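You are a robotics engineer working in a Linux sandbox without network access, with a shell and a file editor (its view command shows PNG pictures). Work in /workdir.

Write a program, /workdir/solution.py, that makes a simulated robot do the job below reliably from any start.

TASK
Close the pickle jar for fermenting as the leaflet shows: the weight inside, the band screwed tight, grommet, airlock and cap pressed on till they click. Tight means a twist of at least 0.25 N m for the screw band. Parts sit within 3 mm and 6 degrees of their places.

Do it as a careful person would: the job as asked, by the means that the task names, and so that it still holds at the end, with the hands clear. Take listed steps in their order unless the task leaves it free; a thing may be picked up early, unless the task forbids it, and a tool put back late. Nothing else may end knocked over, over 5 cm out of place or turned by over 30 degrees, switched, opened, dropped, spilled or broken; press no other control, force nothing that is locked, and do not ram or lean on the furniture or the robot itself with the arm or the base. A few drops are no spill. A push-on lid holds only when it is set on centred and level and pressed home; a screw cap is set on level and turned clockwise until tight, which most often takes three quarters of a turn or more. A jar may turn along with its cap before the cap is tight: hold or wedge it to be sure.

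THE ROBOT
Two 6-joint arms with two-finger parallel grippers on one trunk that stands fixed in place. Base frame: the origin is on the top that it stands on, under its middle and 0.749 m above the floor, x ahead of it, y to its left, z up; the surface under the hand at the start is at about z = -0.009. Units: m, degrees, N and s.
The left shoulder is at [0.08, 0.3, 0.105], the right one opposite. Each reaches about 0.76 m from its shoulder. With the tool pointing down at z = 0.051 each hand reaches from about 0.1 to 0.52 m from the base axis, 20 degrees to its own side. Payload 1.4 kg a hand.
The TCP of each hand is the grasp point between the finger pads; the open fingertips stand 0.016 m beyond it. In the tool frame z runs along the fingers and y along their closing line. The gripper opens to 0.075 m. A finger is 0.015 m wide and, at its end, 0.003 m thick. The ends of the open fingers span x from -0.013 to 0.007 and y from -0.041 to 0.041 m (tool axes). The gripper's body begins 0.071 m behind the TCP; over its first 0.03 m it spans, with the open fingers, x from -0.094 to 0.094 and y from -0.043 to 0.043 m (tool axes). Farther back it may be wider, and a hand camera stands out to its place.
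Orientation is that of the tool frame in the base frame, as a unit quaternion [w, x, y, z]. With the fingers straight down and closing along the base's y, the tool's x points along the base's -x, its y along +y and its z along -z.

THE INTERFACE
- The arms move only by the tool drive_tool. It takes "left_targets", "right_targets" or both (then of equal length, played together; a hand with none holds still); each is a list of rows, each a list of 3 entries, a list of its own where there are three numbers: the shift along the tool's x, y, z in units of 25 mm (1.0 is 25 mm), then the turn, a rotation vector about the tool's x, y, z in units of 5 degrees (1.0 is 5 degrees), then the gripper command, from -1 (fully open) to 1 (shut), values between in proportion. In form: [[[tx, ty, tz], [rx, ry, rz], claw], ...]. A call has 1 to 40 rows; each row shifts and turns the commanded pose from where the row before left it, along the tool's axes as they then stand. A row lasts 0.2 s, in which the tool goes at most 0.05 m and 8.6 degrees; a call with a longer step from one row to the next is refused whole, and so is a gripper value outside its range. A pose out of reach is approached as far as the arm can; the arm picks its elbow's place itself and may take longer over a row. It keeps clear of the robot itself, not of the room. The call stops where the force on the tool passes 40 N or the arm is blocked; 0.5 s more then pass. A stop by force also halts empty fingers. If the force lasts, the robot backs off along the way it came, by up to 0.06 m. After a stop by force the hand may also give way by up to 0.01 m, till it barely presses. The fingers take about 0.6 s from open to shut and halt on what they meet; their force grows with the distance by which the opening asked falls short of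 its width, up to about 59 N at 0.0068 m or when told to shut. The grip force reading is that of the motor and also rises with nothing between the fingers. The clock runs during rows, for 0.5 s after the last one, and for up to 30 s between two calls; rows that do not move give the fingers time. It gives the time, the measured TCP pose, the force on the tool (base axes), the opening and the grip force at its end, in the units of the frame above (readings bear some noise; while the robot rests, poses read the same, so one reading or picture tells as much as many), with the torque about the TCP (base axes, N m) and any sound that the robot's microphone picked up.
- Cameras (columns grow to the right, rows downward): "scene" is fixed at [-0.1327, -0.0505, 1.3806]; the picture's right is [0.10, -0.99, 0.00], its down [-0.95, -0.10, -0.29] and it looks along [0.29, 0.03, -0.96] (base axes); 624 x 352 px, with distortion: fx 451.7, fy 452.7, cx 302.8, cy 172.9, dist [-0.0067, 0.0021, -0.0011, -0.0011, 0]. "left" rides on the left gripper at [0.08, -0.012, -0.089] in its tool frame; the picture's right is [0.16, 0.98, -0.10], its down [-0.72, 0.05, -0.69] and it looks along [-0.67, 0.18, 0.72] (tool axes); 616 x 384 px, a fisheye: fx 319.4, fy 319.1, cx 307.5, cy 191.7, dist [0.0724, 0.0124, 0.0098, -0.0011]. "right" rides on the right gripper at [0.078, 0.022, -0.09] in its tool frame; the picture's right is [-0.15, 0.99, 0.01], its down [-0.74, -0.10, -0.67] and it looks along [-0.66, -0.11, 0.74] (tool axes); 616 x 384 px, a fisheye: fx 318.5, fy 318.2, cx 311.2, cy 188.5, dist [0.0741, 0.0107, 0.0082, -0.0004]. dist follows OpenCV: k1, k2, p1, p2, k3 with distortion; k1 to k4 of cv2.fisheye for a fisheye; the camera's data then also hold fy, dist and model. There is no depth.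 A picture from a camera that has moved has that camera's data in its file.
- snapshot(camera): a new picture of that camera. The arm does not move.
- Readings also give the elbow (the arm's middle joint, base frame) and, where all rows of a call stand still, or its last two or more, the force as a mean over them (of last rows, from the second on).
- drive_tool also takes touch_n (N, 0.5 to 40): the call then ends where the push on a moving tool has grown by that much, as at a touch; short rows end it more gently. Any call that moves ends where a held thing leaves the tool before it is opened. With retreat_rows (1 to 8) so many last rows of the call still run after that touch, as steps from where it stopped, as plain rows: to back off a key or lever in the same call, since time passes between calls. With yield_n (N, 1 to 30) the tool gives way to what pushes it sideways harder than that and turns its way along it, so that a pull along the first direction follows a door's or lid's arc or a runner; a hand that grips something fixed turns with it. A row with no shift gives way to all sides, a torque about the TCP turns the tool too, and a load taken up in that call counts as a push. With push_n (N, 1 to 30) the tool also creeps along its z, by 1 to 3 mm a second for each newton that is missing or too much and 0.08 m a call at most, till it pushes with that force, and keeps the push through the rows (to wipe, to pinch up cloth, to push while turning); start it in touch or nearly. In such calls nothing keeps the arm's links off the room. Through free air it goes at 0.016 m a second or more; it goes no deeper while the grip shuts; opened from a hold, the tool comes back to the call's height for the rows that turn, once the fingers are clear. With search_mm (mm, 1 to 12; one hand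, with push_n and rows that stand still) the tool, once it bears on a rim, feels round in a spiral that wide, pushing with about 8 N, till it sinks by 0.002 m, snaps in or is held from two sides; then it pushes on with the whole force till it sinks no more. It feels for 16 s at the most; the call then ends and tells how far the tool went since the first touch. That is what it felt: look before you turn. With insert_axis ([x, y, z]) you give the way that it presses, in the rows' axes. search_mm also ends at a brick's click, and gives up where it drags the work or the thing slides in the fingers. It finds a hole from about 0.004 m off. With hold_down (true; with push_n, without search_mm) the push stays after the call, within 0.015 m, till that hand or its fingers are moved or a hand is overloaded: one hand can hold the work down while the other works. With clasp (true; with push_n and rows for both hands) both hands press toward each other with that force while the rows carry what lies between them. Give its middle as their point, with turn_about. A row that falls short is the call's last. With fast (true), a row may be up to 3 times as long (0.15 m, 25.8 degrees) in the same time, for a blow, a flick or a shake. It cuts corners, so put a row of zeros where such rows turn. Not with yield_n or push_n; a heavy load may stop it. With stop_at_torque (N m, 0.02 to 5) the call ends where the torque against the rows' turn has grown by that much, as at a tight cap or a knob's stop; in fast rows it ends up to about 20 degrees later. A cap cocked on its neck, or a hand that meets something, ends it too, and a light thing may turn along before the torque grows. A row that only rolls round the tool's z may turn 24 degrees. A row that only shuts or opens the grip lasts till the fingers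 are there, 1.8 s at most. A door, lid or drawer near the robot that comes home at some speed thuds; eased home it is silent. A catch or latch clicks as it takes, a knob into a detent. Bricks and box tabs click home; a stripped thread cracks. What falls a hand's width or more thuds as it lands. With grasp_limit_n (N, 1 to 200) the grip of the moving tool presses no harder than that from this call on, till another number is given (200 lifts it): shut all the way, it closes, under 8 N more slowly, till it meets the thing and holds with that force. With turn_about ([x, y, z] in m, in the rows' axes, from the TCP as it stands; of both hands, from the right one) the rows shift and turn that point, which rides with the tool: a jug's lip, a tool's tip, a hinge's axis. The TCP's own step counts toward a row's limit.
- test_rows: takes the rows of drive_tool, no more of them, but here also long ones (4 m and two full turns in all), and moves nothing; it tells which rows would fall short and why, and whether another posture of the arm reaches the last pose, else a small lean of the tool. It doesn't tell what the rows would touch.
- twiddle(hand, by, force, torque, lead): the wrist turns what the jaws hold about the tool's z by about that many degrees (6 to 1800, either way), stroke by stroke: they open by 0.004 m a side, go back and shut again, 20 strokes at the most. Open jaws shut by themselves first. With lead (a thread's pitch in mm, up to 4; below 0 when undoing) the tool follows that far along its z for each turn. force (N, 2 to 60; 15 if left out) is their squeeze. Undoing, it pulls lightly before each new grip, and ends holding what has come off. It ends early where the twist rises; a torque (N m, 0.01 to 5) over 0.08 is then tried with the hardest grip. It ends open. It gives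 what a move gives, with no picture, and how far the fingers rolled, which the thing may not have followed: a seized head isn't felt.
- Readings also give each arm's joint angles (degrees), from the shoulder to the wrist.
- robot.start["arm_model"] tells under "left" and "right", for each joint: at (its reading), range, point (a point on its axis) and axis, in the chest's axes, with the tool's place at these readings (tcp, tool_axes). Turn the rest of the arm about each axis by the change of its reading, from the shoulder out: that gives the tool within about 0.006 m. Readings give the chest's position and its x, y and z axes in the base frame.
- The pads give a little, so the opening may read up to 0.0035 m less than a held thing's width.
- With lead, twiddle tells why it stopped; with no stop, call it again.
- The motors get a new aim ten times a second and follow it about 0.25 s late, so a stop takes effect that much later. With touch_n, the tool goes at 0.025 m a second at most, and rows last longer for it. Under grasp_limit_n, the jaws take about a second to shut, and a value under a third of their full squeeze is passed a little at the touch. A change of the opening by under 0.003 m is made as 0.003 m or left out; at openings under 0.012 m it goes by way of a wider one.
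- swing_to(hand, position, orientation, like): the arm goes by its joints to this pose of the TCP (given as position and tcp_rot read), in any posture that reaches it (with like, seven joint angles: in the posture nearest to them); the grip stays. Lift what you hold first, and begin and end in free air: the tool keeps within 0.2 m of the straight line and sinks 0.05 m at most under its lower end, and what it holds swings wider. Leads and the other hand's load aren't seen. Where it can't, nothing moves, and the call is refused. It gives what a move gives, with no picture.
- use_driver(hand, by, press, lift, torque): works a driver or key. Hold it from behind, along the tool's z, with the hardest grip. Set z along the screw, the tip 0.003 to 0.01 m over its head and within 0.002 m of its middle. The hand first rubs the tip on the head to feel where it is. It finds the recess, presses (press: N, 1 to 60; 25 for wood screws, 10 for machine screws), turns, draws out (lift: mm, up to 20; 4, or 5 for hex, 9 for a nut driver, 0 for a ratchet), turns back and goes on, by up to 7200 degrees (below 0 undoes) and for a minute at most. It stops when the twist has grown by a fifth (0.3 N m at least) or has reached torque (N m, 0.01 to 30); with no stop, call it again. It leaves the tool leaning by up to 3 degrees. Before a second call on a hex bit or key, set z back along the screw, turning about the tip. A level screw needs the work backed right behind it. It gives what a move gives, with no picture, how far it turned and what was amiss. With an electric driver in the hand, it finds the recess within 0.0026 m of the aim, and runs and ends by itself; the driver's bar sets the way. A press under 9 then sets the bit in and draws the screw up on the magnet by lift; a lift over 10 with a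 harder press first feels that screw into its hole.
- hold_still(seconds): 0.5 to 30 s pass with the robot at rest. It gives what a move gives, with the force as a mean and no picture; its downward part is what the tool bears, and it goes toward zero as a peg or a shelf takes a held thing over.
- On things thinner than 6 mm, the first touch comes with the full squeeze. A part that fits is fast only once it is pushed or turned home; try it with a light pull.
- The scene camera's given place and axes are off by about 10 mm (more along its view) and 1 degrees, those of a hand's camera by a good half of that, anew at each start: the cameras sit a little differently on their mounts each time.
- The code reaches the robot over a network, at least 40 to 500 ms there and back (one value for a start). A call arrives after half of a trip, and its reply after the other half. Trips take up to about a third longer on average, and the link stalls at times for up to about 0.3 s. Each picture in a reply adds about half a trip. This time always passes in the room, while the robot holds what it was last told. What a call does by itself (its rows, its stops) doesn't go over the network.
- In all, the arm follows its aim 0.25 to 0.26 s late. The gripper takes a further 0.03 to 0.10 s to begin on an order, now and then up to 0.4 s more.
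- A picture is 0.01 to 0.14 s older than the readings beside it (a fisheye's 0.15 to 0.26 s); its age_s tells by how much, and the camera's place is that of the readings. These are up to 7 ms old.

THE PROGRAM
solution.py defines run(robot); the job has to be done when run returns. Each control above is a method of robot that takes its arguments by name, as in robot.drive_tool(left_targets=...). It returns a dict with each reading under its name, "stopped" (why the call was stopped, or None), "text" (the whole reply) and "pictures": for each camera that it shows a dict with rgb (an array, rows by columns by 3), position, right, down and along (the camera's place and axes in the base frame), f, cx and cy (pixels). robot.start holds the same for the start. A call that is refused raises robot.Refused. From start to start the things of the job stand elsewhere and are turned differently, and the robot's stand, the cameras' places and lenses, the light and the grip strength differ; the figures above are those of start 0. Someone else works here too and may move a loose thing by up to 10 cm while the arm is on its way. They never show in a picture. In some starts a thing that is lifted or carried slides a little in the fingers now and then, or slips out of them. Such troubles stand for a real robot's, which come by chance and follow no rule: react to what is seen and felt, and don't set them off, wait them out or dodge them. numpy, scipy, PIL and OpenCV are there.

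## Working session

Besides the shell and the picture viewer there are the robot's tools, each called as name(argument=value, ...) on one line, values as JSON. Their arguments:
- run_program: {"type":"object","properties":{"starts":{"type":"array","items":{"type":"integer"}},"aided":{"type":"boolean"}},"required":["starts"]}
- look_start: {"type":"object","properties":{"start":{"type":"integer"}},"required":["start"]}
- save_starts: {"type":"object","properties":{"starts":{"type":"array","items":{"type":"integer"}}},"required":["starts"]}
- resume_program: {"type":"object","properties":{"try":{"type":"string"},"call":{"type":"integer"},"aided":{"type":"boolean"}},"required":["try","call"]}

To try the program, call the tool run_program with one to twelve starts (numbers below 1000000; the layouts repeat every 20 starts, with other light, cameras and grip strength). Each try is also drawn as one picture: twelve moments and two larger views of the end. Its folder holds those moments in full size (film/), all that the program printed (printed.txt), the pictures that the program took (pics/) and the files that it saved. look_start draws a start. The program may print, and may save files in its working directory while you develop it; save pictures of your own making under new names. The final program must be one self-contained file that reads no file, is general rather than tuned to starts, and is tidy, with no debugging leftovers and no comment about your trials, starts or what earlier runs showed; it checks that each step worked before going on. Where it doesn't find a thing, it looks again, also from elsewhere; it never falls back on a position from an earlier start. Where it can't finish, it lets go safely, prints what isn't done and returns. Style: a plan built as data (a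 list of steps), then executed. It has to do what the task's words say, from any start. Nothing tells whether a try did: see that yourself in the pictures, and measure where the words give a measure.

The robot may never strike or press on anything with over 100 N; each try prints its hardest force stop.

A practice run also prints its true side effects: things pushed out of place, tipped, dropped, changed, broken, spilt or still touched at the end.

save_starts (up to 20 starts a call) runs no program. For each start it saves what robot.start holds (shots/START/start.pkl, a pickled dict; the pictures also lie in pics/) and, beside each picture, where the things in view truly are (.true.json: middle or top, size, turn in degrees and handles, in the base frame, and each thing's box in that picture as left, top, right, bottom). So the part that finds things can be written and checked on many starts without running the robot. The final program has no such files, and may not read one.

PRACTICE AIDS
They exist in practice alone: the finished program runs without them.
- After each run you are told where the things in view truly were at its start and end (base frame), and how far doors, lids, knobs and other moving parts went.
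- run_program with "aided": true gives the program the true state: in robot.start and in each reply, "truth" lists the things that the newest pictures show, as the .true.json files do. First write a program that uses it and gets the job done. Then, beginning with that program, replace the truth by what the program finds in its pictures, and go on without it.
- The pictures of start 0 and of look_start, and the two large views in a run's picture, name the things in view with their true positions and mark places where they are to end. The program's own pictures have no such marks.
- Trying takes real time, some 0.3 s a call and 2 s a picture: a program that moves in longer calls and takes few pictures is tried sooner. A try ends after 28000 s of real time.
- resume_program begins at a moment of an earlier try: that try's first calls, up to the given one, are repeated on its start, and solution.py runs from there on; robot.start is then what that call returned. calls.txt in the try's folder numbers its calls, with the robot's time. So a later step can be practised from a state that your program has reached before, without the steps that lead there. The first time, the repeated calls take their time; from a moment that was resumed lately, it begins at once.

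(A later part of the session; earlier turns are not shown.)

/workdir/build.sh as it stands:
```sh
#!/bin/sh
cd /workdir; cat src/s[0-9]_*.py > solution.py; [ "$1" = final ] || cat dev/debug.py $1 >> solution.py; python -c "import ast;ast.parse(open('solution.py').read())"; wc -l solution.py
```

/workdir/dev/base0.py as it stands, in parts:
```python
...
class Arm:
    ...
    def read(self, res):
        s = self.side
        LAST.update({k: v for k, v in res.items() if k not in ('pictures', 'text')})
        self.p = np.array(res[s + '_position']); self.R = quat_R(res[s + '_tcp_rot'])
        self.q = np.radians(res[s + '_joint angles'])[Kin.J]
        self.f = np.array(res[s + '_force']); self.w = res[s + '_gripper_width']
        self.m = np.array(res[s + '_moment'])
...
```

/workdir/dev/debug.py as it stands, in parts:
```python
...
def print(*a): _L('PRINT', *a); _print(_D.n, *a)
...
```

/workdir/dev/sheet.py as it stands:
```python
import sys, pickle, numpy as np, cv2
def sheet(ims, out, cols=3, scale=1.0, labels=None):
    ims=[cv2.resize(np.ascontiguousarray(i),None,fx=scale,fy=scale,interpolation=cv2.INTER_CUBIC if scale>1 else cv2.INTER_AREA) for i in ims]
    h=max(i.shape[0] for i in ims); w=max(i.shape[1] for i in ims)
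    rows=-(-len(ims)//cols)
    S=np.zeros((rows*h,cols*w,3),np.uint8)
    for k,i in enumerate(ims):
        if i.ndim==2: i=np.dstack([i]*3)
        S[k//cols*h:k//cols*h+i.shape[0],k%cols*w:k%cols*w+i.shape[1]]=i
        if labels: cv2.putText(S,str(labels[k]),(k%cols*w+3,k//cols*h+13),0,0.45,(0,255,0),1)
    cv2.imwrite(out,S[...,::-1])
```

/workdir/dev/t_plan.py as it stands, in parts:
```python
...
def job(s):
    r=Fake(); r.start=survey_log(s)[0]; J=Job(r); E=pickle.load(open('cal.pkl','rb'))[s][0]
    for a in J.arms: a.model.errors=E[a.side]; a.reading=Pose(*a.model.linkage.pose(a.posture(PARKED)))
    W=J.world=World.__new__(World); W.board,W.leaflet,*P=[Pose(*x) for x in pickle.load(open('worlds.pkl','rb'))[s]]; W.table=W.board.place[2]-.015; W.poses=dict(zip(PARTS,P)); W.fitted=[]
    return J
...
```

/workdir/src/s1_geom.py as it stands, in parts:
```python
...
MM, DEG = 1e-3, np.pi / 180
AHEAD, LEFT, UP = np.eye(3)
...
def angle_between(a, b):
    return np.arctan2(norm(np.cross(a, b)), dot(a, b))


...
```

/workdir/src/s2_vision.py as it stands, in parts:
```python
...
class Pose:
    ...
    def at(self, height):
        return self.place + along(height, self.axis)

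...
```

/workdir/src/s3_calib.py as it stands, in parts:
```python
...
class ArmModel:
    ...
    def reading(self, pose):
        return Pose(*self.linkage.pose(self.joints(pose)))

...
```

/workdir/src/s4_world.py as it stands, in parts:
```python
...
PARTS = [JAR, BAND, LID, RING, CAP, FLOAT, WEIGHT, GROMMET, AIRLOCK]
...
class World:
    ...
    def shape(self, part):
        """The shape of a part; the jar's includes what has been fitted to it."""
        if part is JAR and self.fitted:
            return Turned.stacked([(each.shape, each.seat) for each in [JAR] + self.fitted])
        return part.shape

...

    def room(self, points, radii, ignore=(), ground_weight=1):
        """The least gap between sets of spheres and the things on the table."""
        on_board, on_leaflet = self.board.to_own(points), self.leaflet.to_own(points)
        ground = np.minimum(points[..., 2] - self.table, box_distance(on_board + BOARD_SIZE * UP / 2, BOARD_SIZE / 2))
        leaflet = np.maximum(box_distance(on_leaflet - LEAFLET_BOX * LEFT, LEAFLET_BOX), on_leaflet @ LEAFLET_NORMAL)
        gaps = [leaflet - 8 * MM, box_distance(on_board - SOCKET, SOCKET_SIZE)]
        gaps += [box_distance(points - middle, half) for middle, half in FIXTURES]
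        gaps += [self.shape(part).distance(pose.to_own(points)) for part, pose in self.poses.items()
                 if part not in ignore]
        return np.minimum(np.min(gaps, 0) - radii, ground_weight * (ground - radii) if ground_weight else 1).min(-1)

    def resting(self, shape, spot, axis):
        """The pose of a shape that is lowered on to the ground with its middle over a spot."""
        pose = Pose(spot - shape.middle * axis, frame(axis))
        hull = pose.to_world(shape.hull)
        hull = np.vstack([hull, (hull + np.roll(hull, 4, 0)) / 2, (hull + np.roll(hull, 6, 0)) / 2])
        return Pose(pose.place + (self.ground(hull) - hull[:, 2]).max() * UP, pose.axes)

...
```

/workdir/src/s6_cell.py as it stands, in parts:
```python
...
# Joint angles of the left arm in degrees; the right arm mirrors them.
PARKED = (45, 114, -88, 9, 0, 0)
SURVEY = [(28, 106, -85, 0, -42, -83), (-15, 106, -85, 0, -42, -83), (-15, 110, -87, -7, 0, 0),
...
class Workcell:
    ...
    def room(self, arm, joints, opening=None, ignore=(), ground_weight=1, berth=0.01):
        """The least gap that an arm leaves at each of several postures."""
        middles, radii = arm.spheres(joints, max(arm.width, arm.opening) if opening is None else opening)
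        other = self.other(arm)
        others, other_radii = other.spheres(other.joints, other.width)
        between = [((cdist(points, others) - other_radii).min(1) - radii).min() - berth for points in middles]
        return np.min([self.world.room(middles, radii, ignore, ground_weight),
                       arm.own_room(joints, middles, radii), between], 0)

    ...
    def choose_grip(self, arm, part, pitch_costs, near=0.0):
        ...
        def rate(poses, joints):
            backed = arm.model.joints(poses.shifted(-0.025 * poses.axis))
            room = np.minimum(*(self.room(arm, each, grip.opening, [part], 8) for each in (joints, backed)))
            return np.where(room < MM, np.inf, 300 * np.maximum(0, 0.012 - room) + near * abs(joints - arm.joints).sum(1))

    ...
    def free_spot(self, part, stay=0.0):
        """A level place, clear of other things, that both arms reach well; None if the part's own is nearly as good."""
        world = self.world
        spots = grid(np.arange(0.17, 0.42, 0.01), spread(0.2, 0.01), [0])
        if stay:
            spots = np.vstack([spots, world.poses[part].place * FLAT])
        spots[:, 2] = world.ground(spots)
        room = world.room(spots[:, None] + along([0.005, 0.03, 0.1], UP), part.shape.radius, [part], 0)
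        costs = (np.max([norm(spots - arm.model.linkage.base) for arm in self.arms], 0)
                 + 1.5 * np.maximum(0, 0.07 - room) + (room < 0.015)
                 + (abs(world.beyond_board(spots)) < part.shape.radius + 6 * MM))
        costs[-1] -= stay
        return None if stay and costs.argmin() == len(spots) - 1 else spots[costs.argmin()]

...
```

```bash
cd /workdir && cat src/s7_job.py; cat dev/debug.py; cat dev/common.py
```

```text
# ---------------------------------------------------------------- the skills of the job

class Job(Workcell):
    """The steps of closing the jar. Each one ends by checking its result, and raises a Setback if that is wrong."""

    def pitch_costs(self, arm, part, foot):
        """Pitches of the hand on a part, with their costs, given that its foot has to be held at a place."""
        pitches = np.arange(10, 42, 2) * DEG
        axes = hand_axes(arm.bearing_to(foot), pitches)
        slack = arm.slack(Pose(foot + part.grip.tip * UP - apply(axes, FINGERTIP), axes))
        return np.stack([pitches, np.where(slack > 4 * DEG, 8 * pitches, np.inf)], 1)

    def fetch(self, part, foot):
        """Gets a part into a hand, in a grip in which its foot can be brought to a place."""
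        arm = next((arm for arm in self.arms if arm.load is part), None)
        if arm:
            return arm
        if part not in self.world.poses:
            self.find(part)
        arm = self.take(part, lambda each: self.pitch_costs(each, part, foot))
        if not arm:
            raise Setback(f'there is no way to grip the {part.name}')
        return arm

    def station_jar(self, step):
        """Stands the jar level and clear of other things, where both arms can work on it."""
        if JAR not in self.world.poses:
            self.find(JAR)
        level = angle_between(self.world.poses[JAR].axis, UP) < 4 * DEG
        spot = self.free_spot(JAR, stay=0.03 * level)
        if spot is not None:
            self.set_down(self.fetch(JAR, spot + 0.03 * UP), spot)

    def locate_jar(self, views, reach):
        """Updates the jar's place from views in which the hands and their loads are masked."""
        shape = self.world.seat_shape()
        known = upright(self.world.poses[JAR].at(shape.height) - shape.height * UP)
        shifts = grid(spread(reach, MM), spread(reach, MM), spread(2 * MM, 2 * MM))
        seen = best_of(fit(views, shape, start, 2 * MM, 0.3 * DEG, (3, 2, 2), shape.height)
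                       for start in [known] + best_shifts(views, shape, known, shifts))
        if not self.world.note(JAR, seen):
            del self.world.poses[JAR]
            raise Setback('the jar is not where it was')

    def compare(self, arm, watched):
        """Measures where the held part is against its seat, by both hands' cameras, and returns the offset."""
        part, shape, jar = arm.load, self.world.seat_shape(), self.world.poses[JAR]
        gaps, tilts = [(arm.held.place - jar.at(shape.height), np.eye(3) * (3 * MM) ** 2)], [(np.zeros(3), np.eye(3) * (3 * DEG) ** 2)]
        for each in [arm, self.other(arm)][:1 + watched]:
            view = self.look(each).without(*hand_bodies(arm.tool, arm.width))
            seat = sight(view.without(arm.held.to_world(part.shape.hull)), shape, [jar], 6 * MM, 0.4 * DEG, shape.height)
            error = (seat.at(shape.height) - jar.at(shape.height)) * (each is not arm)
            held = sight(view, part.shape, [arm.held.shifted(error)], 4 * MM, 3 * DEG, 0.0)
            if held.support > part.proof:
                tilts.append((np.cross(arm.held.axis, held.axis), held.doubt[3:, 3:]))
                if seat.support > JAR.proof:
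                    gaps.append((held.place - seat.at(shape.height), (held.doubt + seat.doubt)[:3, :3]))
                if each is arm:
                    arm.hold = Pose(held.place, arm.held.axes).seen_from(arm.tool)
        if len(gaps) == 1:
            raise Setback(f'the {part.name} and its seat cannot be made out')
        arm.hold = arm.held.turned(turn(blend(tilts)), arm.held.place).seen_from(arm.tool)
        self.world.poses[JAR] = upright(arm.held.place - blend(gaps) - shape.height * UP)
        return blend(gaps)

    def over_seat(self, arm, height):
        return self.holding_at(arm, upright(self.world.poses[JAR].at(arm.load.seat + height)))

    def present(self, step):
        """Fetches a step's part and holds it level and centred just over its seat. Returns the arm."""
        part, world = step.part, self.world
        if JAR not in world.poses:
            self.find(JAR)
        arm = self.fetch(part, world.poses[JAR].at(part.seat + step.entry + 6 * MM))
        self.travel(arm, arm.model.joints(arm.within_reach(self.over_seat(arm, step.entry + 0.025))))
        view = self.look(arm)
        self.check_hold(arm, view)
        self.locate_jar([view.without(arm.held.to_world(part.shape.hull))], 0.015)
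        arm.move(arm.within_reach(self.over_seat(arm, step.entry + 0.012)))
        watched = self.watch(self.other(arm), world.poses[JAR].at(part.seat + step.entry), beside=arm)
        for _ in range(3):
            arm.settle(self.over_seat(arm, step.entry + 5 * MM))
            if norm(self.compare(arm, watched) * FLAT) < MM and angle_between(arm.held.axis, UP) < 2 * DEG:
                break
        return arm

    def inspect(self, part):
        """Checks by both hands' cameras that a part sits in its place on the jar."""
        world, jar = self.world, self.world.poses[JAR]
        layer, below = Turned.stacked([(part.shape, part.seat)]), world.seat_shape()
        sections = layer.sections + below.sections
        layer, below = (Turned(sections, shape.rims, shape.walls) for shape in (layer, below))
        gaps, tilts = [], []
        for arm in sorted(self.arms, key=lambda each: norm(each.tool.place - jar.at(layer.height))):
            if self.watch(arm, jar.at(layer.height)):
                view = self.look(arm)
                seen = sight(view, layer, [jar], 6 * MM, 3 * DEG, layer.middle)
                seat = fit([view], below, upright(seen.at(layer.middle) - layer.middle * UP), 2 * MM, 0.4 * DEG, pivot=layer.middle)
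                if seen.support > part.proof:
                    gaps.append((seen.at(layer.middle) - seat.at(layer.middle), (seen.doubt + seat.doubt)[:3, :3]))
                    tilts.append((np.cross(UP, seen.axis), seen.doubt[3:, 3:]))
        if not gaps or norm(blend(gaps)) > 3 * MM or norm(blend(tilts)) > 5 * DEG:
            raise Setback(f'the {part.name} does not sit in its place')
        world.poses.pop(part, None)
        world.fitted.append(part)

    def lay_in(self, step):
        arm = self.present(step)
        target = self.over_seat(arm, step.release)
        if self.lower(arm, target, 6, 0.0) > 2.5 * MM:
            raise Setback(f'the {step.part.name} caught on the way in')
        self.let_go(arm, target)
        self.inspect(step.part)

    def press_in(self, step):
        arm = self.present(step)
        target = self.over_seat(arm, 0.0)
        self.lower(arm, target, 6, 3 * MM)
        if 'snap' not in arm.sounds:
            arm.set_fingers(0.0, 60)
            self.lower(arm, target, 30, 6 * MM)
        if 'snap' not in arm.sounds:
            raise Setback(f'the {step.part.name} did not click')
        self.let_go(arm, target)
        self.inspect(step.part)

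    def screw_on(self, step):
        arm = self.present(step)
        target = self.over_seat(arm, step.release)
        if self.lower(arm, target, 6, 3 * MM) > 2.5 * MM:
            raise Setback('the band caught on the way down')
        self.park(self.other(arm))
        band, turned = arm.held, 0.0
        pitch = angle_between(arm.tool.axis, -UP)
        for stroke in range(16):
            centre = band.place + BAND.grip.tip * UP
            yaws = spread(50, 5) * DEG
            axes = hand_axes(arm.bearing_to(centre) + yaws, pitch)
            tools = Pose(centre - apply(axes, FINGERTIP), axes)
            fine = (arm.slack(tools) > 3 * DEG) & (self.room(arm, arm.model.joints(tools), FULL_OPENING, [JAR]) > 5 * MM)
            yaws, tools = yaws[fine], tools[fine]
            if stroke:
                arm.drive([arm.command(tools[i]) for i in range(len(yaws))])
                arm.settle(tools[-1], MM)
                arm.set_fingers(0.0, 200)
                target = tools[-1]
            angle = yaws[-1] * bool(stroke) - yaws[0]
            stop = self.twist(arm, target, centre, angle, 22 if stroke else 8)
            arm.load = None
            arm.set_fingers(FULL_OPENING)
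            before, band = band, sight(self.look(arm), BAND.shape, [upright(band.place)], 6 * MM, 2 * DEG, 0.02)
            turned += angle
            if stop:
                break
        arm.move(arm.within_reach(arm.tool.shifted(0.03 * UP)))
        self.world.poses[JAR] = upright(band.place - BAND.seat * UP)
        self.inspect(BAND)

    def twist(self, arm, start, centre, angle, push):
        """Presses the held band down and turns it clockwise. Tells whether it came tight."""
        depth = 0.0
        while arm.force[2] < push and depth < 0.025:
            depth += np.clip((push + 2 - arm.force[2]) / 3000, MM, 6 * MM)
            arm.move(start.shifted(-depth * UP), push=min(push, 2000 * depth))
        turns = stepped(0, angle, int(angle / (3 * DEG)) + 1)
        aims = [arm.command(start.turned(about(UP, -each), centre).shifted(-(depth + THREAD_LEAD * each) * UP), push)
                for each in turns]
        stop = arm.drive(aims + aims[-1:], stop_at_torque=0.35)
        arm.move(arm.tool)
        return stop

    def recover(self):
        """Draws both hands back from whatever they were doing."""
        for arm in self.arms:
            if arm.load and arm.width < 0.4 * arm.load.grip.width:
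                arm.load = None
            with suppress(Setback):
                if not arm.load and arm.opening < arm.width - 2 * MM:
                    arm.set_fingers(arm.width + 0.012)
                if self.room(arm, arm.joints[None]) < 0.01:
                    arm.move(arm.within_reach(arm.tool.shifted(0.035 * UP)))


THREAD_LEAD = 3.8 * MM / (2 * np.pi)
ATTEMPTS = 3


@dataclass(frozen=True)
class Step:
    """entry and release are heights over the part's seat: where it clears what it goes into, and where it is let go."""
    words: str
    skill: object
    part: Part
    entry: float = 0.0
    release: float = 0.0


PLAN = [
    Step('stand the jar where both hands reach it', Job.station_jar, JAR),
    Step('lay the weight into the jar', Job.lay_in, WEIGHT, entry=0.026),
    Step('lay the sealing ring on the rim', Job.lay_in, RING, entry=0.005, release=0.001),
    Step('lay the lid on the ring', Job.lay_in, LID, entry=0.006, release=0.001),
    Step('screw the band tight', Job.screw_on, BAND, entry=0.018, release=0.007),
    Step('press the grommet into the lid', Job.press_in, GROMMET, entry=0.006),
    Step('press the airlock into the grommet', Job.press_in, AIRLOCK, entry=0.013),
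    Step('put the float into the airlock', Job.lay_in, FLOAT, entry=0.035, release=0.017),
    Step('press the cap on the airlock', Job.press_in, CAP, entry=0.009),
]


def carry_out(job, step):
    for _ in range(ATTEMPTS):
        try:
            step.skill(job, step)
            return True
        except Setback as setback:
            print(f'Setback: {setback}.')
            job.recover()
    return False


def run(robot):
    job = Job(robot)
    job.survey()
    for number, step in enumerate(PLAN):
        if not carry_out(job, step):
            print('Not done:', '; '.join(each.words for each in PLAN[number:]))
            break
    for arm in job.arms:
        with suppress(Setback):
            job.park(arm)


# ================= development instrumentation
import pickle as _pk, traceback as _tb, time as _tm, sys as _sys
_N = {'jar': 'pickle jar'}
class _D: log = []; rec = []; truth = {}; n = 0; crops = []; depth = 0; job = None; t = 0; last = {}
def _L(*a): _D.log.append(f'{_D.n:4d} ' + ' ' * _D.depth + ' '.join(str(x) for x in a))
def _f(v, k=1e3, d=1): return '(' + ' '.join(f'{x * k:.{d}f}' for x in np.ravel(v)) + ')'
def _rel(part):
    t, j = _D.truth.get(_N.get(part.name, part.name)), _D.truth.get('pickle jar')
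    if not t or not j: return ''
    if part is JAR or norm(np.array(t['centre'][:2]) - j['centre'][:2]) > .04: return f"T{_f(t['centre'], d=0)} t{t['tilt']}"
    return f"T{_f(np.r_[np.array(t['centre'][:2]) - j['centre'][:2], t['centre'][2] - t['size'][2] / 2 - j['foot_top_z'][0] - part.seat], d=0)} t{t['tilt']}" + (f" y{t['yaw']:.0f}/{j['yaw']:.0f}" if part is BAND else '') + (f" JT{j['tilt']}" if j['tilt'] else '')
class _Robot:
    def __init__(self, r):
        self.r, self.start, self.Refused = r, r.start, r.Refused; self.keep('start', {}, r.start)
    def keep(self, name, kw, res):
        _D.truth.update({t['name']: t for t in res.get('truth', [])}); _D.t = res.get('time_s', _D.t); _D.last = res
        _D.rec.append((name, kw, {k: ({c: {a: b for a, b in p.items() if a != 'rgb'} for c, p in v.items()} if k == 'pictures' else v) for k, v in res.items() if k != 'text'}))
    def __getattr__(self, name):
        def call(**kw):
            _D.n += 1
            if _D.n > _MAXCALLS: raise KeyboardInterrupt('call budget')
            try: res = getattr(self.r, name)(**kw)
            except self.Refused as e: _L('REFUSED', name, e); _D.rec.append((name, kw, str(e))); raise
            self.keep(name, kw, res)
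            extra = {k: v for k, v in res.items() if not (k.startswith(('left_', 'right_', 'chest')) or 'allow' in k or k in ('text', 'truth', 'pictures', 'time_s', 'taken')) and v}
            if extra: _L('!', name, extra)
            return {k: v for k, v in res.items() if k != 'truth'}
        return call
def _crop(view, shape, pose, label, size=220):
    P = shape.edges(view, pose)[0]
    if not len(P): return
    U = view.project(P); u = (U.max(0) + U.min(0)) / 2; k = size / (np.ptp(U, axis=0).max() + 24)
    M = np.array([[-k, 0, size / 2 + k * u[0]], [0, -k, size / 2 + k * u[1]]])
    im = cv2.warpAffine(view.image, M, (size, size), flags=cv2.INTER_CUBIC)
    im = (255 * (im / max(np.percentile(im, 99.5), 1)).clip(0, 1) ** 0.7).astype(np.uint8)
    for p, c in zip(U @ M[:, :2].T + M[:, 2], sample(view.clear, U)):
        if c > .5: cv2.circle(im, tuple((p * 16).astype(int)), 6, (0, 0, 255), -1, cv2.LINE_AA, 4)
    for col, w in (((0, 0, 0), 3), ((0, 255, 0), 1)): cv2.putText(im, f'{_D.n} {label} {pose.support:.2f}', (2, 12), 0, .42, col, w)
    _D.crops.append((_D.n, label, cv2.imencode('.jpg', im[..., ::-1])[1]))
def _wrap(owner, name, before=None, after=None):
    ns = globals()
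    if not (name in ns if owner is None else hasattr(owner, name)): return
    f = ns[name] if owner is None else getattr(owner, name)
    def g(*a, **k):
        if before: _L(before(*a, **k))
        _D.depth += bool(before); caller = _sys._getframe(1).f_code.co_name
        try: r = f(*a, **k)
        finally: _D.depth -= bool(before)
        _D.caller = caller
        if after:
            m = after(r, *a, **k)
            if m: _L(m)
        return r
    if owner is None: ns[name] = g
    else: setattr(owner, name, g)
def _tilt(p): return f'{angle_between(p.axis, UP) / DEG:.1f}'
def _drive(r, a, aims, **k):
    part = a.load or getattr(_D, 'part', None); mine = ''
    w = _D.job.world
    if a.load and w and JAR in w.poses and a.load is not JAR and norm((a.held.place - w.poses[JAR].place) * FLAT) < .04:
        mine = f'me{_f(a.held.at(part.shape.middle) - w.poses[JAR].at(part.seat + part.shape.middle))} t{_tilt(a.held)}'
    return f"{a.side[0]} n{len(aims)} {_f(a.tool.place, d=0)} e{_f(a.reading.place - a.aim.place)} F{_f(a.force, 1, 0)} Mz{a.moment[2]:.2f} w{a.width * 1e3:.1f} {mine} {_rel(part) if part else ''}"
_wrap(Arm, 'drive', None, _drive)
def _sight(r, view, shape, guesses, reach, tilt, pivot):
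    side = [a.side[0] for a in _D.job.arms if a.model is view.source]
    _crop(view, shape, r, f'{_D.caller[:9]} {side[0] if side else "s"}')
    return f'sight {_D.caller} {side} r{shape.radius * 1e3:.0f} s{r.support:.2f} d{_f(r.at(pivot) - guesses[0].at(pivot))} ax{_f(r.axis[:2], 1 / DEG)} sd{_f(np.sqrt(np.diag(r.doubt)[:3]))}'
_wrap(None, 'sight', None, _sight)
def _match(r, w, views, part, guesses, reach):
    if len(views) == 1: _crop(views[0], w.shape(part), r, 'match')
_wrap(World, 'match', None, _match)
_wrap(World, 'note', None, lambda r, w, part, pose, *a: f'note {part.name} {r} s{pose.support:.2f} {_f(pose.at(part.shape.middle), d=0)} t{_tilt(pose)} {_rel(part)}')
_wrap(Job, 'choose_grip', None, lambda r, j, arm, part, *a, **k: f'grip {arm.side} cost {r[0]:.1f} q{_f(arm.model.joints(r[1]), 1 / DEG, 0)} pitch {angle_between(r[1].axis, -j.world.poses[part].axis) / DEG:.0f}')
_wrap(Job, 'compare', None, lambda r, j, arm, *a: f'COMPARE {arm.load.name} gap{_f(r)} mid{_f(arm.held.at(arm.load.shape.middle) - j.world.poses[JAR].at(arm.load.seat + arm.load.shape.middle))} t{_tilt(arm.held)} {_rel(arm.load)}')
_wrap(Job, 'watch', None, lambda r, j, arm, point, **k: f'watch {arm.side} {r} q{_f(arm.joints, 1 / DEG, 0)} d{norm(arm.model.camera_on(arm.tool).place - point):.2f}')
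_wrap(Job, 'lower', lambda j, arm, t, *a, **k: f'lower {a}', lambda r, j, arm, *a, **k: f'LOWERED {r * 1e3:.1f} {_rel(arm.load)}')
_wrap(None, 'blend', None, lambda r, e: f'blend {_f(r)} of ' + ' '.join(_f(v) for v, _ in e) if _D.caller == 'inspect' else None)
for _n in ('take', 'find', 'let_go', 'set_down', 'present', 'twist', 'recover', 'hand_over', 'rearrange'): _wrap(Job, _n, lambda *a, _n=_n, **k: _n)
_wrap(Job, 'inspect', lambda j, p, *a: f'INSPECT {p.name} {_rel(p)}')
def _step(job, step): _D.part = step.part; return f'=== {step.words} t={_D.t}'
_wrap(None, 'carry_out', _step)
_wrap(Job, 'survey', lambda j: setattr(_D, 'job', j) or 'survey')
_print, _run = print, run
def print(*a): _L('PRINT', *a); _print(_D.n, *a)
_MAXCALLS = 1500
def run(robot):
    t0 = _tm.process_time()
    try: _run(_Robot(robot))
    except BaseException: _L(_tb.format_exc()); _print(_tb.format_exc()[-300:])
    finally:
        _L('END', f't={_D.t} cpu={_tm.process_time() - t0:.0f}', *[f'{p.name.split()[-1][:4]}:{_rel(p)[1:]}' for p in PARTS])
        open('log.txt', 'w').write('\n'.join(_D.log)); _pk.dump(_D.rec, open('rec.pkl', 'wb')); _pk.dump(_D.crops, open('crops.pkl', 'wb'))
import pickle,json,glob,sys,os,time
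os.environ['OMP_NUM_THREADS']=os.environ['OPENBLAS_NUM_THREADS']='1'
for _f in sorted(glob.glob('/workdir/src/s[0-9]_*.py')): exec(compile(open(_f).read(),_f,'exec'))
from sheet import sheet
cv2.setNumThreads(1)
np.set_printoptions(linewidth=220,suppress=True,precision=2)
NAMES={'pickle jar':'jar','glass weight':'weight','sealing ring':'ring','vented lid':'lid','airlock float':'float','screw band':'band','grommet':'grommet','airlock':'airlock','airlock cap':'cap','pickling board':'board','pickling leaflet':'leaflet'}
def rd(r,h): return Pose(np.array(r[h+'_position']),Rotation.from_quat(np.roll(r[h+'_tcp_rot'],-1)).as_matrix())
def survey_log(s): return pickle.load(open(glob.glob(f'/workdir/runs/01[01]_start{s}/log.pkl')[0],'rb'))
def crop(view, P, size=310, marks=True, pad=24):
    U = view.project(P); u = (U.max(0) + U.min(0)) / 2; k = size / (np.ptp(U, axis=0).max() + pad)
    M = np.array([[-k, 0, size / 2 + k * u[0]], [0, -k, size / 2 + k * u[1]]])
    im = cv2.warpAffine(view.image, M, (size, size), flags=cv2.INTER_CUBIC)
    im = (255 * (im / max(np.percentile(im, 99.5),1)).clip(0, 1) ** 0.7).astype(np.uint8)
    if marks:
        for p,c in zip(U @ M[:, :2].T + M[:, 2],sample(view.clear,U)): cv2.circle(im, tuple((p * 16).astype(int)), 8, (0, 0, 255) if c>.5 else (255,0,255), -1, cv2.LINE_AA, 4)
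    return im
def overlay(view, P, im=None, col=(0,255,255)):
    im = view.image.clip(0,255).astype(np.uint8) if im is None else im
    for p in view.project(P):
        if abs(p).max()<2000: cv2.circle(im, tuple((p * 16).astype(int)), 10, col, -1, cv2.LINE_AA, 4)
    return im
def pmap(f,xs):
    import multiprocessing as mp
    with mp.get_context('fork').Pool(2) as p: return p.map(f,xs,1)
def load_survey(s):
    L=survey_log(s); st=L[0]; M={}
    for i,h in enumerate(('left','right')):
        K=Linkage(st['arm_model'][h],np.array(st['chest position']))
        M[h]=ArmModel(K,rd(st,h),View(st['pictures'][h]),st[h+'_gripper_width'])
    M['scene']=FixedCamera()
    V=[View(L[3]['pictures']['scene'],M['scene'])]
    for e in L[4:]:
        h=e['cam']; V.append(M[h].view(e['pictures'][h],e['read'][h+'_gripper_width']))
    for e in L[1:3]:
        h=e['cam']; V.append(M[h].view(e['pictures'][h],e['read'][h+'_gripper_width']))
    for v,e in zip(V,L[3:]):
        v.arms=[x for h in('left','right') for x in M[h].bodies(M[h].linkage.joints(rd(e['read'],h).place,rd(e['read'],h).axes),e['read'][h+'_gripper_width'])[:2 if e['cam']==h else None]]
    T={}
    for e in L: T.update({NAMES[t['name']]:t for t in e['truth'] if t['name'] in NAMES})
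    return M,V,T
def foot(t): return np.r_[t['centre'][:2],t['foot_top_z'][0]]
def calibrated(s):
    M,V,T=load_survey(s); E,b=pickle.load(open('/workdir/dev/cal.pkl','rb'))[s]; b=Pose(*b)
    for h in M: M[h].errors=E[h]
    for v in V: v.place()
    tb=T['board']; G=b.carrying(Pose(np.zeros(3),np.eye(3)).seen_from(Pose(foot(tb)+.015*UP,about(UP,tb['yaw']*DEG))))
    return M,V,T,b,G
def run_views(path,s):
    M,V,T,b,G=calibrated(s); out=[]
    for e in pickle.load(open(f'/workdir/runs/{path}_start{s}/log.pkl','rb')):
        T=dict(T); T.update({NAMES[t['name']]:t for t in e.get('truth',[]) if t['name'] in NAMES})
        h=e.get('cam')
        if h in('left','right') and e['read']:
            v=M[h].view(e['pictures'][h],e['read'][h+'_gripper_width']); v.tag=e['tag']; v.T=T; v.side=h; v.w=e['read'][h+'_gripper_width']; out.append(v)
    return M,out,b,G
```

```bash
cd /workdir/dev && cat t_plan.py t_det.py sheet.py; cat e5.py
```

```text
exec(open('common.py').read())
class Fake:
    class Refused(Exception): pass
def world(s):
    global calibrate,spot_board
    M,V,T,b,G=calibrated(s); calibrate=lambda v,x:b; spot_board=lambda v:0; V=V[:11]
    W=World(V)
    for p in PARTS: W.note(p,W.search(V,p))
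    return [(x.place,x.axes) for x in [W.board,W.leaflet]+[W.poses[p] for p in PARTS]]
def job(s):
    r=Fake(); r.start=survey_log(s)[0]; J=Job(r); E=pickle.load(open('cal.pkl','rb'))[s][0]
    for a in J.arms: a.model.errors=E[a.side]; a.reading=Pose(*a.model.linkage.pose(a.posture(PARKED)))
    W=J.world=World.__new__(World); W.board,W.leaflet,*P=[Pose(*x) for x in pickle.load(open('worlds.pkl','rb'))[s]]; W.table=W.board.place[2]-.015; W.poses=dict(zip(PARTS,P)); W.fitted=[]
    return J
def one(s):
    J=job(s); W=J.world; t0=time.time()
    spot=J.free_spot(JAR,.03*(angle_between(W.poses[JAR].axis,UP)<.07)); out=f'{s} {(W.poses[JAR].place[:2]*100).round()}->{spot if spot is None else (spot[:2]*100).round()} '
    for st in PLAN:
        p=st.part
        if p is JAR and spot is None: continue
        ft=spot+.03*UP if p is JAR else W.poses[JAR].at(p.seat+st.entry+.006)
        c,tool,a=min(((*J.choose_grip(a,p,J.pitch_costs(a,p,ft)),a) for a in J.arms),key=lambda x:x[0])
        if np.isfinite(c):
            q=a.model.joints(tool); ok=J.route(a,a.model.joints(a.within_reach(tool.shifted(-.045*tool.axis)))) is not None
            out+=f"{p.name.split()[-1][:2]}:{a.side[0]}{angle_between(tool.axis,-W.poses[p].axis)/DEG:.0f}"+(f'/r{q[5]/DEG:.0f}' if abs(q[5])>.5 else '')+('' if ok else '!ROUTE')+' '
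        else: out+=f"{p.name.split()[-1][:2]}:NONE "
        if p is JAR: W.poses[JAR]=upright(spot)
        else: del W.poses[p]; W.fitted.append(p)
    print(out,'%.0fs'%(time.time()-t0),flush=True)
if __name__=='__main__':
    if not os.path.exists('worlds.pkl'): pickle.dump(pmap(world,range(20)),open('worlds.pkl','wb'))
    J=job(0); print(J.arms[0].reading.place)
    pmap(one,range(20))
exec(open('common.py').read())
KEY=dict(zip(PARTS,'jar band lid ring cap float weight grommet airlock'.split()))
def one(s):
    global calibrate,spot_board
    M,V,T,b,G=calibrated(s); calibrate=lambda v,x:b; spot_board=lambda v:0; V=V[:11]
    t0=time.time(); W=World(V); t=T['leaflet']; t1=time.time()
    e=norm(G.to_own(W.leaflet.to_world(.096*LEFT))-foot(t))*1e3
    out=f'{s} leaf {e:.0f} {W.leaflet.support:.2f}|'; ims=[]
    for p in PARTS:
        R=W.search(V,p); P=best_of(R); W.poses[p]=P; t=T[KEY[p]]
        e=norm(G.to_own(P.at(p.shape.middle))-t['centre'])*1e3; dt=angle_between(P.axis,UP)/DEG-t['tilt']
        alt=max([r.support for r in R if norm(r.place-P.place)>.02]+[0])
        out+=f' {KEY[p][:2]} {P.support*100:.0f}/{alt*100:.0f}'+('*' if norm(P.place-R[0].place)>.02 else '')+(f' !!{e:.0f}mm{dt:+.0f}d({t["tilt"]})' if e>5 or abs(dt)>6 else '')
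        if e>5 or abs(dt)>6:
            Q=P if e<20 else Pose(G.to_world(foot(t)),np.eye(3))
            for Q in ([P] if e<20 else [P,Q]):
                for v in sorted([v for v in V if v.sees(Q.at(p.shape.middle))>.5],key=lambda v:v.pixel_size(Q.place))[:1]: ims.append((crop(v,p.shape.edges(v,Q)[0],200),f'{s} {KEY[p]}'+' T'*(Q is not P)))
    print(out,'%.0f %.0f'%(t1-t0,time.time()-t1),flush=True)
    return ims
I=sum(pmap(one,eval(sys.argv[1])),[]); sheet([i for i,l in I],'/workdir/v/a.png',8,1,[l for i,l in I])
import sys, pickle, numpy as np, cv2
def sheet(ims, out, cols=3, scale=1.0, labels=None):
    ims=[cv2.resize(np.ascontiguousarray(i),None,fx=scale,fy=scale,interpolation=cv2.INTER_CUBIC if scale>1 else cv2.INTER_AREA) for i in ims]
    h=max(i.shape[0] for i in ims); w=max(i.shape[1] for i in ims)
    rows=-(-len(ims)//cols)
    S=np.zeros((rows*h,cols*w,3),np.uint8)
    for k,i in enumerate(ims):
        if i.ndim==2: i=np.dstack([i]*3)
        S[k//cols*h:k//cols*h+i.shape[0],k%cols*w:k%cols*w+i.shape[1]]=i
        if labels: cv2.putText(S,str(labels[k]),(k%cols*w+3,k//cols*h+13),0,0.45,(0,255,0),1)
    cv2.imwrite(out,S[...,::-1])
def run(robot):
    L, Rr = TArm(robot, 'left'), TArm(robot, 'right')
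    T = {t['name']: t for t in robot.start['truth']}
    def upd(res):
        T.update({t['name']: t for t in res['truth']}); return res
    def show(name, res=None):
        if res: upd(res)
        t, j = T[name], T['pickle jar']
        print('   ##', name, 'rel', ((np.array(t['centre']) - j['centre'])[:2] * 1e3).round(0), 'foot', round((t['foot_top_z'][0]-j['foot_top_z'][1])*1e3), 'tilt', t['tilt'], 'yaw', t['yaw'], 'jar', j['centre'], j['tilt'], j['yaw'], {k: v for k, v in t.items() if k not in ('name', 'centre', 'size', 'yaw', 'tilt', 'foot_top_z')} or '')
    def tip(R): return R @ np.array([-0.001, 0, 0.016])
    def pick(A, name, h, pitch, w, force):
        t = T[name]; c = np.r_[t['centre'][:2], t['foot_top_z'][0]]; az = A.az(c); R = hand_R(az, pitch)
        p = c + h * UP - tip(R) + 0.001 * hd(az) + ('ring' in name) * 0.023 * R[:, 1]
        print('=== pick', name, A.side)
        A.claw = 1 - 2 * w / 0.075
        A.tgoj(np.r_[p[:2], 0.21], hand_R(az, 27))
        A.tgo(p + 0.03 * UP, R, quiet=True); A.tgo(p + 0.008 * UP, R, True, step=0.01, quiet=True); A.tgo(p, R, True, step=0.004)
        snap(robot, A.side, 'pre ' + name)
        show(name, A.grip(0, grasp_limit_n=force))
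        A.tgo(p + 0.03 * UP, R, step=0.01); show(name, snap(robot, A.side, 'held ' + name))
        if name != 'pickle jar': A.tgo(np.r_[p[:2], 0.21], hand_R(az, 27), quiet=True)
    try:
        print(list(robot.start.keys()))
        upd(snap(robot, 'scene'))
        A = L; name = 'screw band'; A.claw = 1; az = A.az(T[name]['centre']); pitch = 12; h = 0.008
        print('=== pick band')
        def turn(deg, **kw):
            tp, tR = A.true(); c = A.cp + A.cR @ tR.T @ (np.array(T[name]['centre']) - tp); ax = A.cR @ tR.T @ UP
            n = int(np.ceil(abs(deg) / 2.5)); Q = [rotv(ax * np.radians(deg) * i / n) for i in range(1, n + 1)]
            show(name, A.follow([(c + q @ (A.cp - c), q @ A.cR) for q in Q], **kw))
        axis = (A.true()[1].T @ -UP).tolist()
        A.grip(0, grasp_limit_n=200)
        y0 = T['pickle jar']['yaw']; push = 8
        for k in range(6):
            for i in range(4):
                turn(-15, push_n=push, insert_axis=axis)
                if abs(T['pickle jar']['yaw'] - y0) > 20: push = 28
            A.grip(0.075); A.cp = A.p.copy()
            if abs(T['pickle jar']['yaw'] - y0) > 50: break
            j = T['pickle jar']; c = np.r_[j['centre'][:2], T[name]['foot_top_z'][0]]
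            for a in (-20, 0, 20, 35):
                R = hand_R(az + a, pitch); A.tgo(c + h * UP - tip(R), R, a == 35, quiet=True)
            show(name, A.grip(0))
        A.go(A.cp + 0.025 * UP, A.cR @ rotv([0, -0.08, 0]), step=0.01); A.park(az); A.park(10)
        steps = [('glass weight', 0.014, 18, 0.04, 20, 0.0, 0.03, 0), ('sealing ring', 0.0025, 15, 0.025, 15, 0.0, 0.005, 0), ('vented lid', 0.0035, 15, 0.072, 15, 0.003, 0.006, 0), ('screw band', 0.008, 12, 0.075, 40, 0.006, 0.015, 0),
                 ('grommet', 0.008, 20, 0.045, 20, 0.006, 0.006, 25), ('airlock', 0.045, 28, 0.06, 30, 0.014, 0.013, 25), ('airlock float', 0.022, 28, 0.045, 10, 0.06, 0.02, 0), ('airlock cap', 0.004, 25, 0.06, 25, 0.06, 0.009, 25)]
        for name, h, pitch, w, force, entry, depth, push in steps[4:]:
            A, B = (L, Rr) if T[name]['centre'][1] > 0.02 else (Rr, L)
            pick(A, name, h, pitch, w, force)
            j = T['pickle jar']; J = np.r_[j['centre'][:2], j['foot_top_z'][1]]
            az = A.az(J); R = hand_R(az, pitch); p = J + (entry + h) * UP - tip(R) + ('ring' in name) * 0.023 * R[:, 1]
            A.tgoj(np.r_[(p - 0.06 * hd(az))[:2], 0.25], hand_R(az, 33))
            A.tgo(p + 0.025 * UP, hand_R(az, pitch + 5)); show(name, A.tgo(p + 0.012 * UP, R))
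            bz = B.az(J) + B.s * 14
            B.claw = -1
            # + (np.linalg.norm((J - B.base)[:2]) - 0.11) * hd(bz) + (J[2] + entry - 0.02) * UP, hand_R(bz, 45)); show(name, snap(robot, B.side, 'side ' + name))
            for i in range(5):
                e = (np.array(T['pickle jar']['centre']) - T[name]['centre']) * [1, 1, 0]
                if abs(e).max() > 0.03: return
                if i and abs(e).max() < 0.0005: break
                show(name, A.go(A.cp + 0.8 * e - 0.006 * UP * (i == 0), A.cR))
            snap(robot, A.side, 'over ' + name)
            for i in range(int((depth + 0.012) / 0.003)):
                show(name, A.go(A.cp - 0.003 * UP, A.cR))
                if A.f[2] > 9: break
            axis = (A.true()[1].T @ -UP).tolist()
            if push:
                z0 = A.cp[2]
                for i in range(12):
                    show(name, A.go(A.cp - 0.0025 * UP, A.cR))
                    if A.f[2] > 32: break
                show(name, A.go(np.r_[A.cp[:2], z0 + 0.004], A.cR, n=3))
            snap(robot, A.side, 'down ' + name); 
            if name == 'screw band':
                B.park(B.s * 10)
                def turn(deg, **kw):
                    tp, tR = A.true(); c = A.cp + A.cR @ tR.T @ (np.array(T[name]['centre']) - tp); ax = A.cR @ tR.T @ UP
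                    n = int(np.ceil(abs(deg) / 5)); Q = [rotv(ax * np.radians(deg) * i / n) for i in range(1, n + 1)]
                    show(name, A.follow([(c + q @ (A.cp - c), q @ A.cR) for q in Q], **kw))
                for k in range(9):
                    for i in range(3 if k else 1):
                        turn(-20, push_n=8, insert_axis=axis, stop_at_torque=0.5)
                    A.grip(0.075)
                    j = T['pickle jar']; c = np.r_[j['centre'][:2], T[name]['foot_top_z'][0]]
                    for a in (-20, 0, 20, 35):
                        R = hand_R(az + a, pitch); A.tgo(c + h * UP - tip(R), R, a == 35, quiet=True)
                    show(name, A.grip(0))
            show(name, A.grip(min(A.w + 0.012, 0.075)))
            A.go(A.cp + 0.025 * UP, A.cR @ rotv([0, -0.08, 0]), step=0.01)
            A.tgo(J + (entry + 0.04) * UP - 0.035 * hd(az) + (0.03 * UP if name == 'airlock' else 0), hand_R(az, max(pitch, 20)))
            show(name, snap(robot, A.side, 'after ' + name)); 
            B.park(B.s * 10)
            A.park(az); A.park(A.s * 10)
    finally:
        dump()
```

View /workdir/start0/pics/000_scene.png

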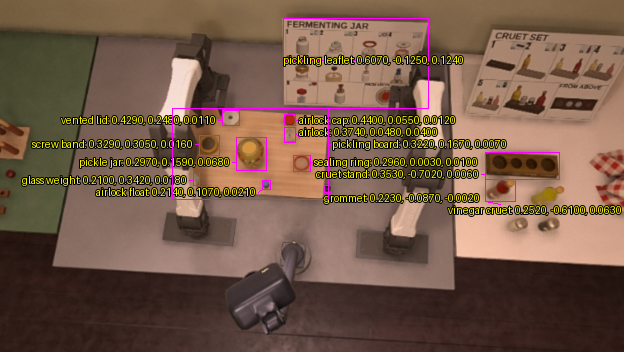

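```bash
cd /workdir/dev && sed -i 's/^PARKED = (45, 114, -88, 9, 0, 0)/PARKED = (45, 114, -78, -1, 0, 0)/' ../src/s6_cell.py && cat > t_g.py <<'EOF'
exec(open('t_plan.py').read().split("if __name__")[0])
J=job(0); print(J.arms[0].reading.place, np.degrees(J.arms[0].model.linkage.limits).T)
for s in range(20):
    J=job(s); W=J.world; out=f'{s} '
    for p in PARTS:
        P=W.poses[p]; R=W.resting(p.shape,P.at(p.shape.middle),P.axis); R0=W.resting(p.shape,P.at(p.shape.middle),UP)
        out+=f"{p.name.split()[-1][:2]}:{(P.place-R0.place)[2]*1e3:5.1f}/{angle_between(P.axis,UP)/DEG:2.0f} "
    print(out)
EOF
python t_g.py
```

```text
[0.21 0.45 0.27] [[-172.99  -28.01 -161.23  -11.77  -88.   -117.99]
 [ 148.01  177.99   11.77  164.23   88.    118.01]]
0 ja: -0.1/ 1 ba: -0.3/ 1 li: -1.0/ 0 ri: -1.8/ 1 ca: -1.6/ 2 fl: -3.4/ 1 we: -3.1/ 2 gr: -3.2/ 1 ai:  3.7/ 1 
1 ja: -0.5/ 0 ba: -1.5/ 1 li: -0.6/ 0 ri: -0.9/ 1 ca: -1.6/ 0 fl: -0.7/ 2 we: -2.6/ 1 gr: -2.7/ 1 ai:  3.9/ 1 
2 ja:  0.4/ 0 ba: -2.3/26 li:  0.0/ 0 ri: -1.7/ 2 ca: -3.6/ 1 fl: -3.2/ 1 we: -1.1/ 1 gr: -4.4/ 1 ai:  0.6/ 1 
3 ja: -0.3/ 0 ba: -2.5/ 1 li: -0.8/ 0 ri: -2.4/ 0 ca: -0.9/ 1 fl: -0.5/ 1 we: -2.1/ 2 gr: -3.2/ 1 ai:  3.0/ 1 
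4 ja:  0.1/ 0 ba: -2.4/ 1 li: -0.3/ 1 ri:  1.0/ 5 ca: -1.5/ 0 fl:  9.2/91 we: -2.9/ 2 gr: -3.7/ 1 ai:  2.3/ 1 
5 ja:  0.1/ 0 ba: -1.9/ 0 li: -3.1/41 ri: -1.7/ 1 ca: -1.5/ 1 fl: -1.6/ 1 we: -1.6/ 0 gr: -2.7/ 0 ai:  2.0/ 1 
6 ja: -0.6/ 1 ba: -1.9/26 li:  0.3/ 1 ri: -0.1/ 1 ca: -2.3/ 1 fl: -0.4/ 0 we: -1.8/ 1 gr: -1.8/ 1 ai:  4.1/ 0 
7 ja: -0.6/ 1 ba: -1.2/ 1 li: -1.1/ 1 ri:  1.9/ 3 ca: -6.4/32 fl: -0.7/ 2 we: -3.9/34 gr: -2.5/ 1 ai:  0.8/ 1 
8 ja: -0.3/ 0 ba: -1.0/ 0 li:  0.1/ 1 ri: -1.0/ 0 ca: -2.5/ 2 fl: -2.5/ 1 we: -0.0/ 1 gr: -2.9/ 1 ai:  1.2/ 1 
9 ja: -2.5/ 0 ba: -9.3/16 li: -3.4/ 1 ri: -3.7/ 0 ca: -2.3/ 1 fl: -4.2/ 1 we: -0.2/ 1 gr: -3.4/ 1 ai:  3.4/ 1 
10 ja: -0.0/ 0 ba: -1.4/ 1 li: -0.7/ 0 ri: -2.2/ 1 ca: -2.9/ 1 fl: -3.1/ 1 we: -8.6/29 gr: -3.0/ 2 ai:  3.1/ 0 
11 ja:  6.3/ 9 ba: -0.6/ 0 li: -0.1/ 1 ri:  0.3/ 0 ca: -2.9/ 1 fl: -2.4/ 1 we: -1.9/ 2 gr: -2.2/ 1 ai:  1.8/ 0 
12 ja: -0.3/ 0 ba: -8.3/16 li: -3.4/ 3 ri: -4.2/ 1 ca: -2.3/ 1 fl: -2.6/ 1 we: -0.1/ 0 gr: -3.2/ 2 ai:  1.9/ 1 
13 ja:  0.1/ 1 ba: -0.8/ 0 li: -1.1/ 0 ri: -1.7/ 1 ca: -1.3/ 0 fl: -0.7/ 1 we: -0.9/ 0 gr: -2.3/ 0 ai:  1.5/ 1 
14 ja: -0.2/ 0 ba: -2.3/ 0 li: -0.8/ 0 ri: -1.8/ 1 ca: -1.1/ 0 fl: -1.7/ 1 we: -3.0/ 1 gr: -2.6/ 1 ai:  3.2/ 1 
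15 ja: -0.5/ 0 ba: -1.7/ 0 li: -1.0/ 0 ri: -0.7/ 0 ca: -1.9/ 3 fl: -1.8/ 1 we: -2.9/ 0 gr: -2.0/ 3 ai:  3.4/ 1 
16 ja:  2.5/ 0 ba: -5.9/22 li: -0.0/ 1 ri: -2.8/ 4 ca: -2.7/ 1 fl: -3.3/ 2 we: -2.3/ 2 gr: -2.9/ 2 ai:  3.4/ 1 
17 ja:  0.1/ 0 ba: -5.2/ 2 li: -7.3/ 1 ri: -0.4/156 ca: -1.1/ 1 fl: -0.7/ 2 we: -2.5/ 1 gr: -2.5/ 2 ai:  3.2/ 1 
18 ja:  1.9/ 0 ba: -1.7/ 0 li: -0.5/ 1 ri: -2.3/ 1 ca: -2.7/ 1 fl: -2.1/ 2 we: -1.2/ 1 gr: -3.1/ 1 ai:  1.2/ 1 
19 ja: -0.4/ 0 ba: -0.2/ 0 li: -0.4/ 1 ri: -0.3/ 1 ca: -0.4/ 0 fl: -0.8/ 1 we: -0.8/ 1 gr: -1.8/ 1 ai:  3.9/ 0 
```

```bash
cd /workdir && python - <<'EOF'
import re
def sub(f,a,b,n=1):
    s=open(f).read(); assert s.count(a)>=1,(f,a); open(f,'w').write(s.replace(a,b) if n==0 else s.replace(a,b,n))
sub('src/s4_world.py','''    def room(self, points, radii, ignore=(), ground_weight=1):
        """The least gap between sets of spheres and the things on the table."""''','''    def room(self, points, radii, ignore=(), graze=0.0):
        """The least gap between sets of spheres and the things on the table. They may graze the ground that deep."""''')
sub('src/s4_world.py','''ground_weight * (ground - radii) if ground_weight else 1).min(-1)''','''3 * (ground - radii + graze) if graze else ground - radii).min(-1)''')
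sub('src/s6_cell.py','ground_weight=1','graze=0.0')
sub('src/s6_cell.py','ignore, ground_weight','ignore, graze')
sub('src/s6_cell.py','[part], 8)','[part], 3 * MM)')
sub('src/s6_cell.py','[part], 0)','[part], 1)')
sub('src/s6_cell.py','1.5 * np.maximum(0, 0.07 - room)','0.8 * np.maximum(0, 0.05 - room)')
EOF
cat > dev/ed.py <<'EOF'
def sub(f,a,b,n=1):
    import glob
    f=glob.glob(f'/workdir/src/s{f}_*.py')[0] if isinstance(f,int) else f
    s=open(f).read(); assert s.count(a)==1 or (n==0 and a in s),(f,s.count(a),a); open(f,'w').write(s.replace(a,b))
def between(f,a,b,new):
    """replace from start of a up to start of b"""
    import glob
    f=glob.glob(f'/workdir/src/s{f}_*.py')[0] if isinstance(f,int) else f
    s=open(f).read(); assert s.count(a)==1,(f,s.count(a),a); i=s.index(a); j=s.index(b,i+len(a)) if b else len(s); open(f,'w').write(s[:i]+new+s[j:])
EOF
cd dev && python t_plan.py
```

```text
[0.21 0.45 0.27]
0 [30. 16.]->[ 17. -13.] ja:l12 we:NONE ri:r10 li:l12 ba:l14 gr:NONE ai:r10 fl:r18 ca:r18  3s
1 [31. 10.]->[25.  0.] ja:l10 we:l10 ri:l10 li:l10 ba:l10 gr:r18 ai:r14 fl:r22 ca:r18  3s
2 [35.  4.]->[17.  2.] ja:l10 we:l10 ri:l10 li:l10 ba:l34 gr:r10/r-41 ai:r10 fl:r18 ca:r14  3s
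3 [20. 13.]->[29.  0.] ja:l10 we:l10 ri:l10 li:r22/r-46 ba:l10 gr:r26/r41 ai:r14 fl:r20 ca:r16  3s
4 [15.  6.]->[17.  0.] ja:l10 we:l10 ri:l10/r-31 li:r10 ba:l10 gr:l10 ai:r12 fl:NONE ca:r16/r30  3s
5 [34.  7.]->[23. -3.] ja:l10 we:l10 ri:l10 li:l40/r-114 ba:l20 gr:r26/r-76 ai:r12 fl:r18 ca:r16  3s
6 [41.  5.]->[38.  0.] ja:r18 we:r14/r35 ri:r12 li:l20 ba:l20/r38 gr:r28 ai:r20 fl:r26 ca:r22/r30  3s
7 [41. 19.]->[22.  0.] ja:l10 we:l10/r32 ri:l10/r-41 li:NONE ba:r24 gr:l10 ai:l14 fl:r20 ca:r16/r75  3s
9 [18. 18.]->[29.  0.] ja:l12 we:r30/r-109 ri:r10 li:r22/r41 ba:l12 gr:l12 ai:r16 fl:r22/r34 ca:r20  3s
8 [ 30. -18.]->[17. -5.] ja:r10 we:l10 ri:l10 li:r10 ba:l14/r80 gr:l10 ai:r10 fl:r14 ca:r10/r94  4s
10 [22.  4.]->None we:l10 ri:l10/r-29 li:l10 ba:l10 gr:r20 ai:l10/r-29 fl:l18 ca:l20  3s
11 [ 23. -18.]->[23.  5.] ja:r12 we:r30 ri:l10 li:l10 ba:l10 gr:r28 ai:l14/r-48 fl:l22/r-36 ca:l18  3s
12 [30. -9.]->[26.  0.] ja:r10 we:l10 ri:l10 li:l10/r53 ba:l10 gr:l26 ai:r18 fl:l22 ca:r20  3s
13 [28. 16.]->[26. -1.] ja:l10 we:l24 ri:l10 li:r24/r-70 ba:l10 gr:l10 ai:l20/r87 fl:r18 ca:r14/r73  3s
15 [ 27. -15.]->[30.  0.] ja:r10 we:l12 ri:r10/r57 li:l12 ba:l12 gr:r12/r-86 ai:r16 fl:r22/r31 ca:r20/r106  3s
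14 [28.  7.]->[29.  0.] ja:l10 we:r20 ri:l10 li:l10 ba:l18/r-34 gr:r10 ai:r14 fl:r20 ca:r16  3s
17 [28. -4.]->None we:r10/r-66 ri:NONE li:NONE ba:l14 gr:r10 ai:r12 fl:r18/r-110 ca:r14  2s
16 [40.  4.]->[17.  1.] ja:l12 we:r22/r-95 ri:l10/r-108 li:l10 ba:l10 gr:r10 ai:r14 fl:l20 ca:r16  3s
18 [44. 13.]->[25. -6.] ja:l14 we:l14 ri:r10 li:r10/r-31 ba:l14 gr:l14 ai:r10 fl:r18 ca:r14  3s
19 [20. -5.]->None we:l10 ri:l10 li:l10 ba:l10 gr:l10 ai:r14 fl:l22 ca:r18/r-61  2s
```

```bash
cd /workdir && ./build.sh
```

```text
1659 solution.py
```

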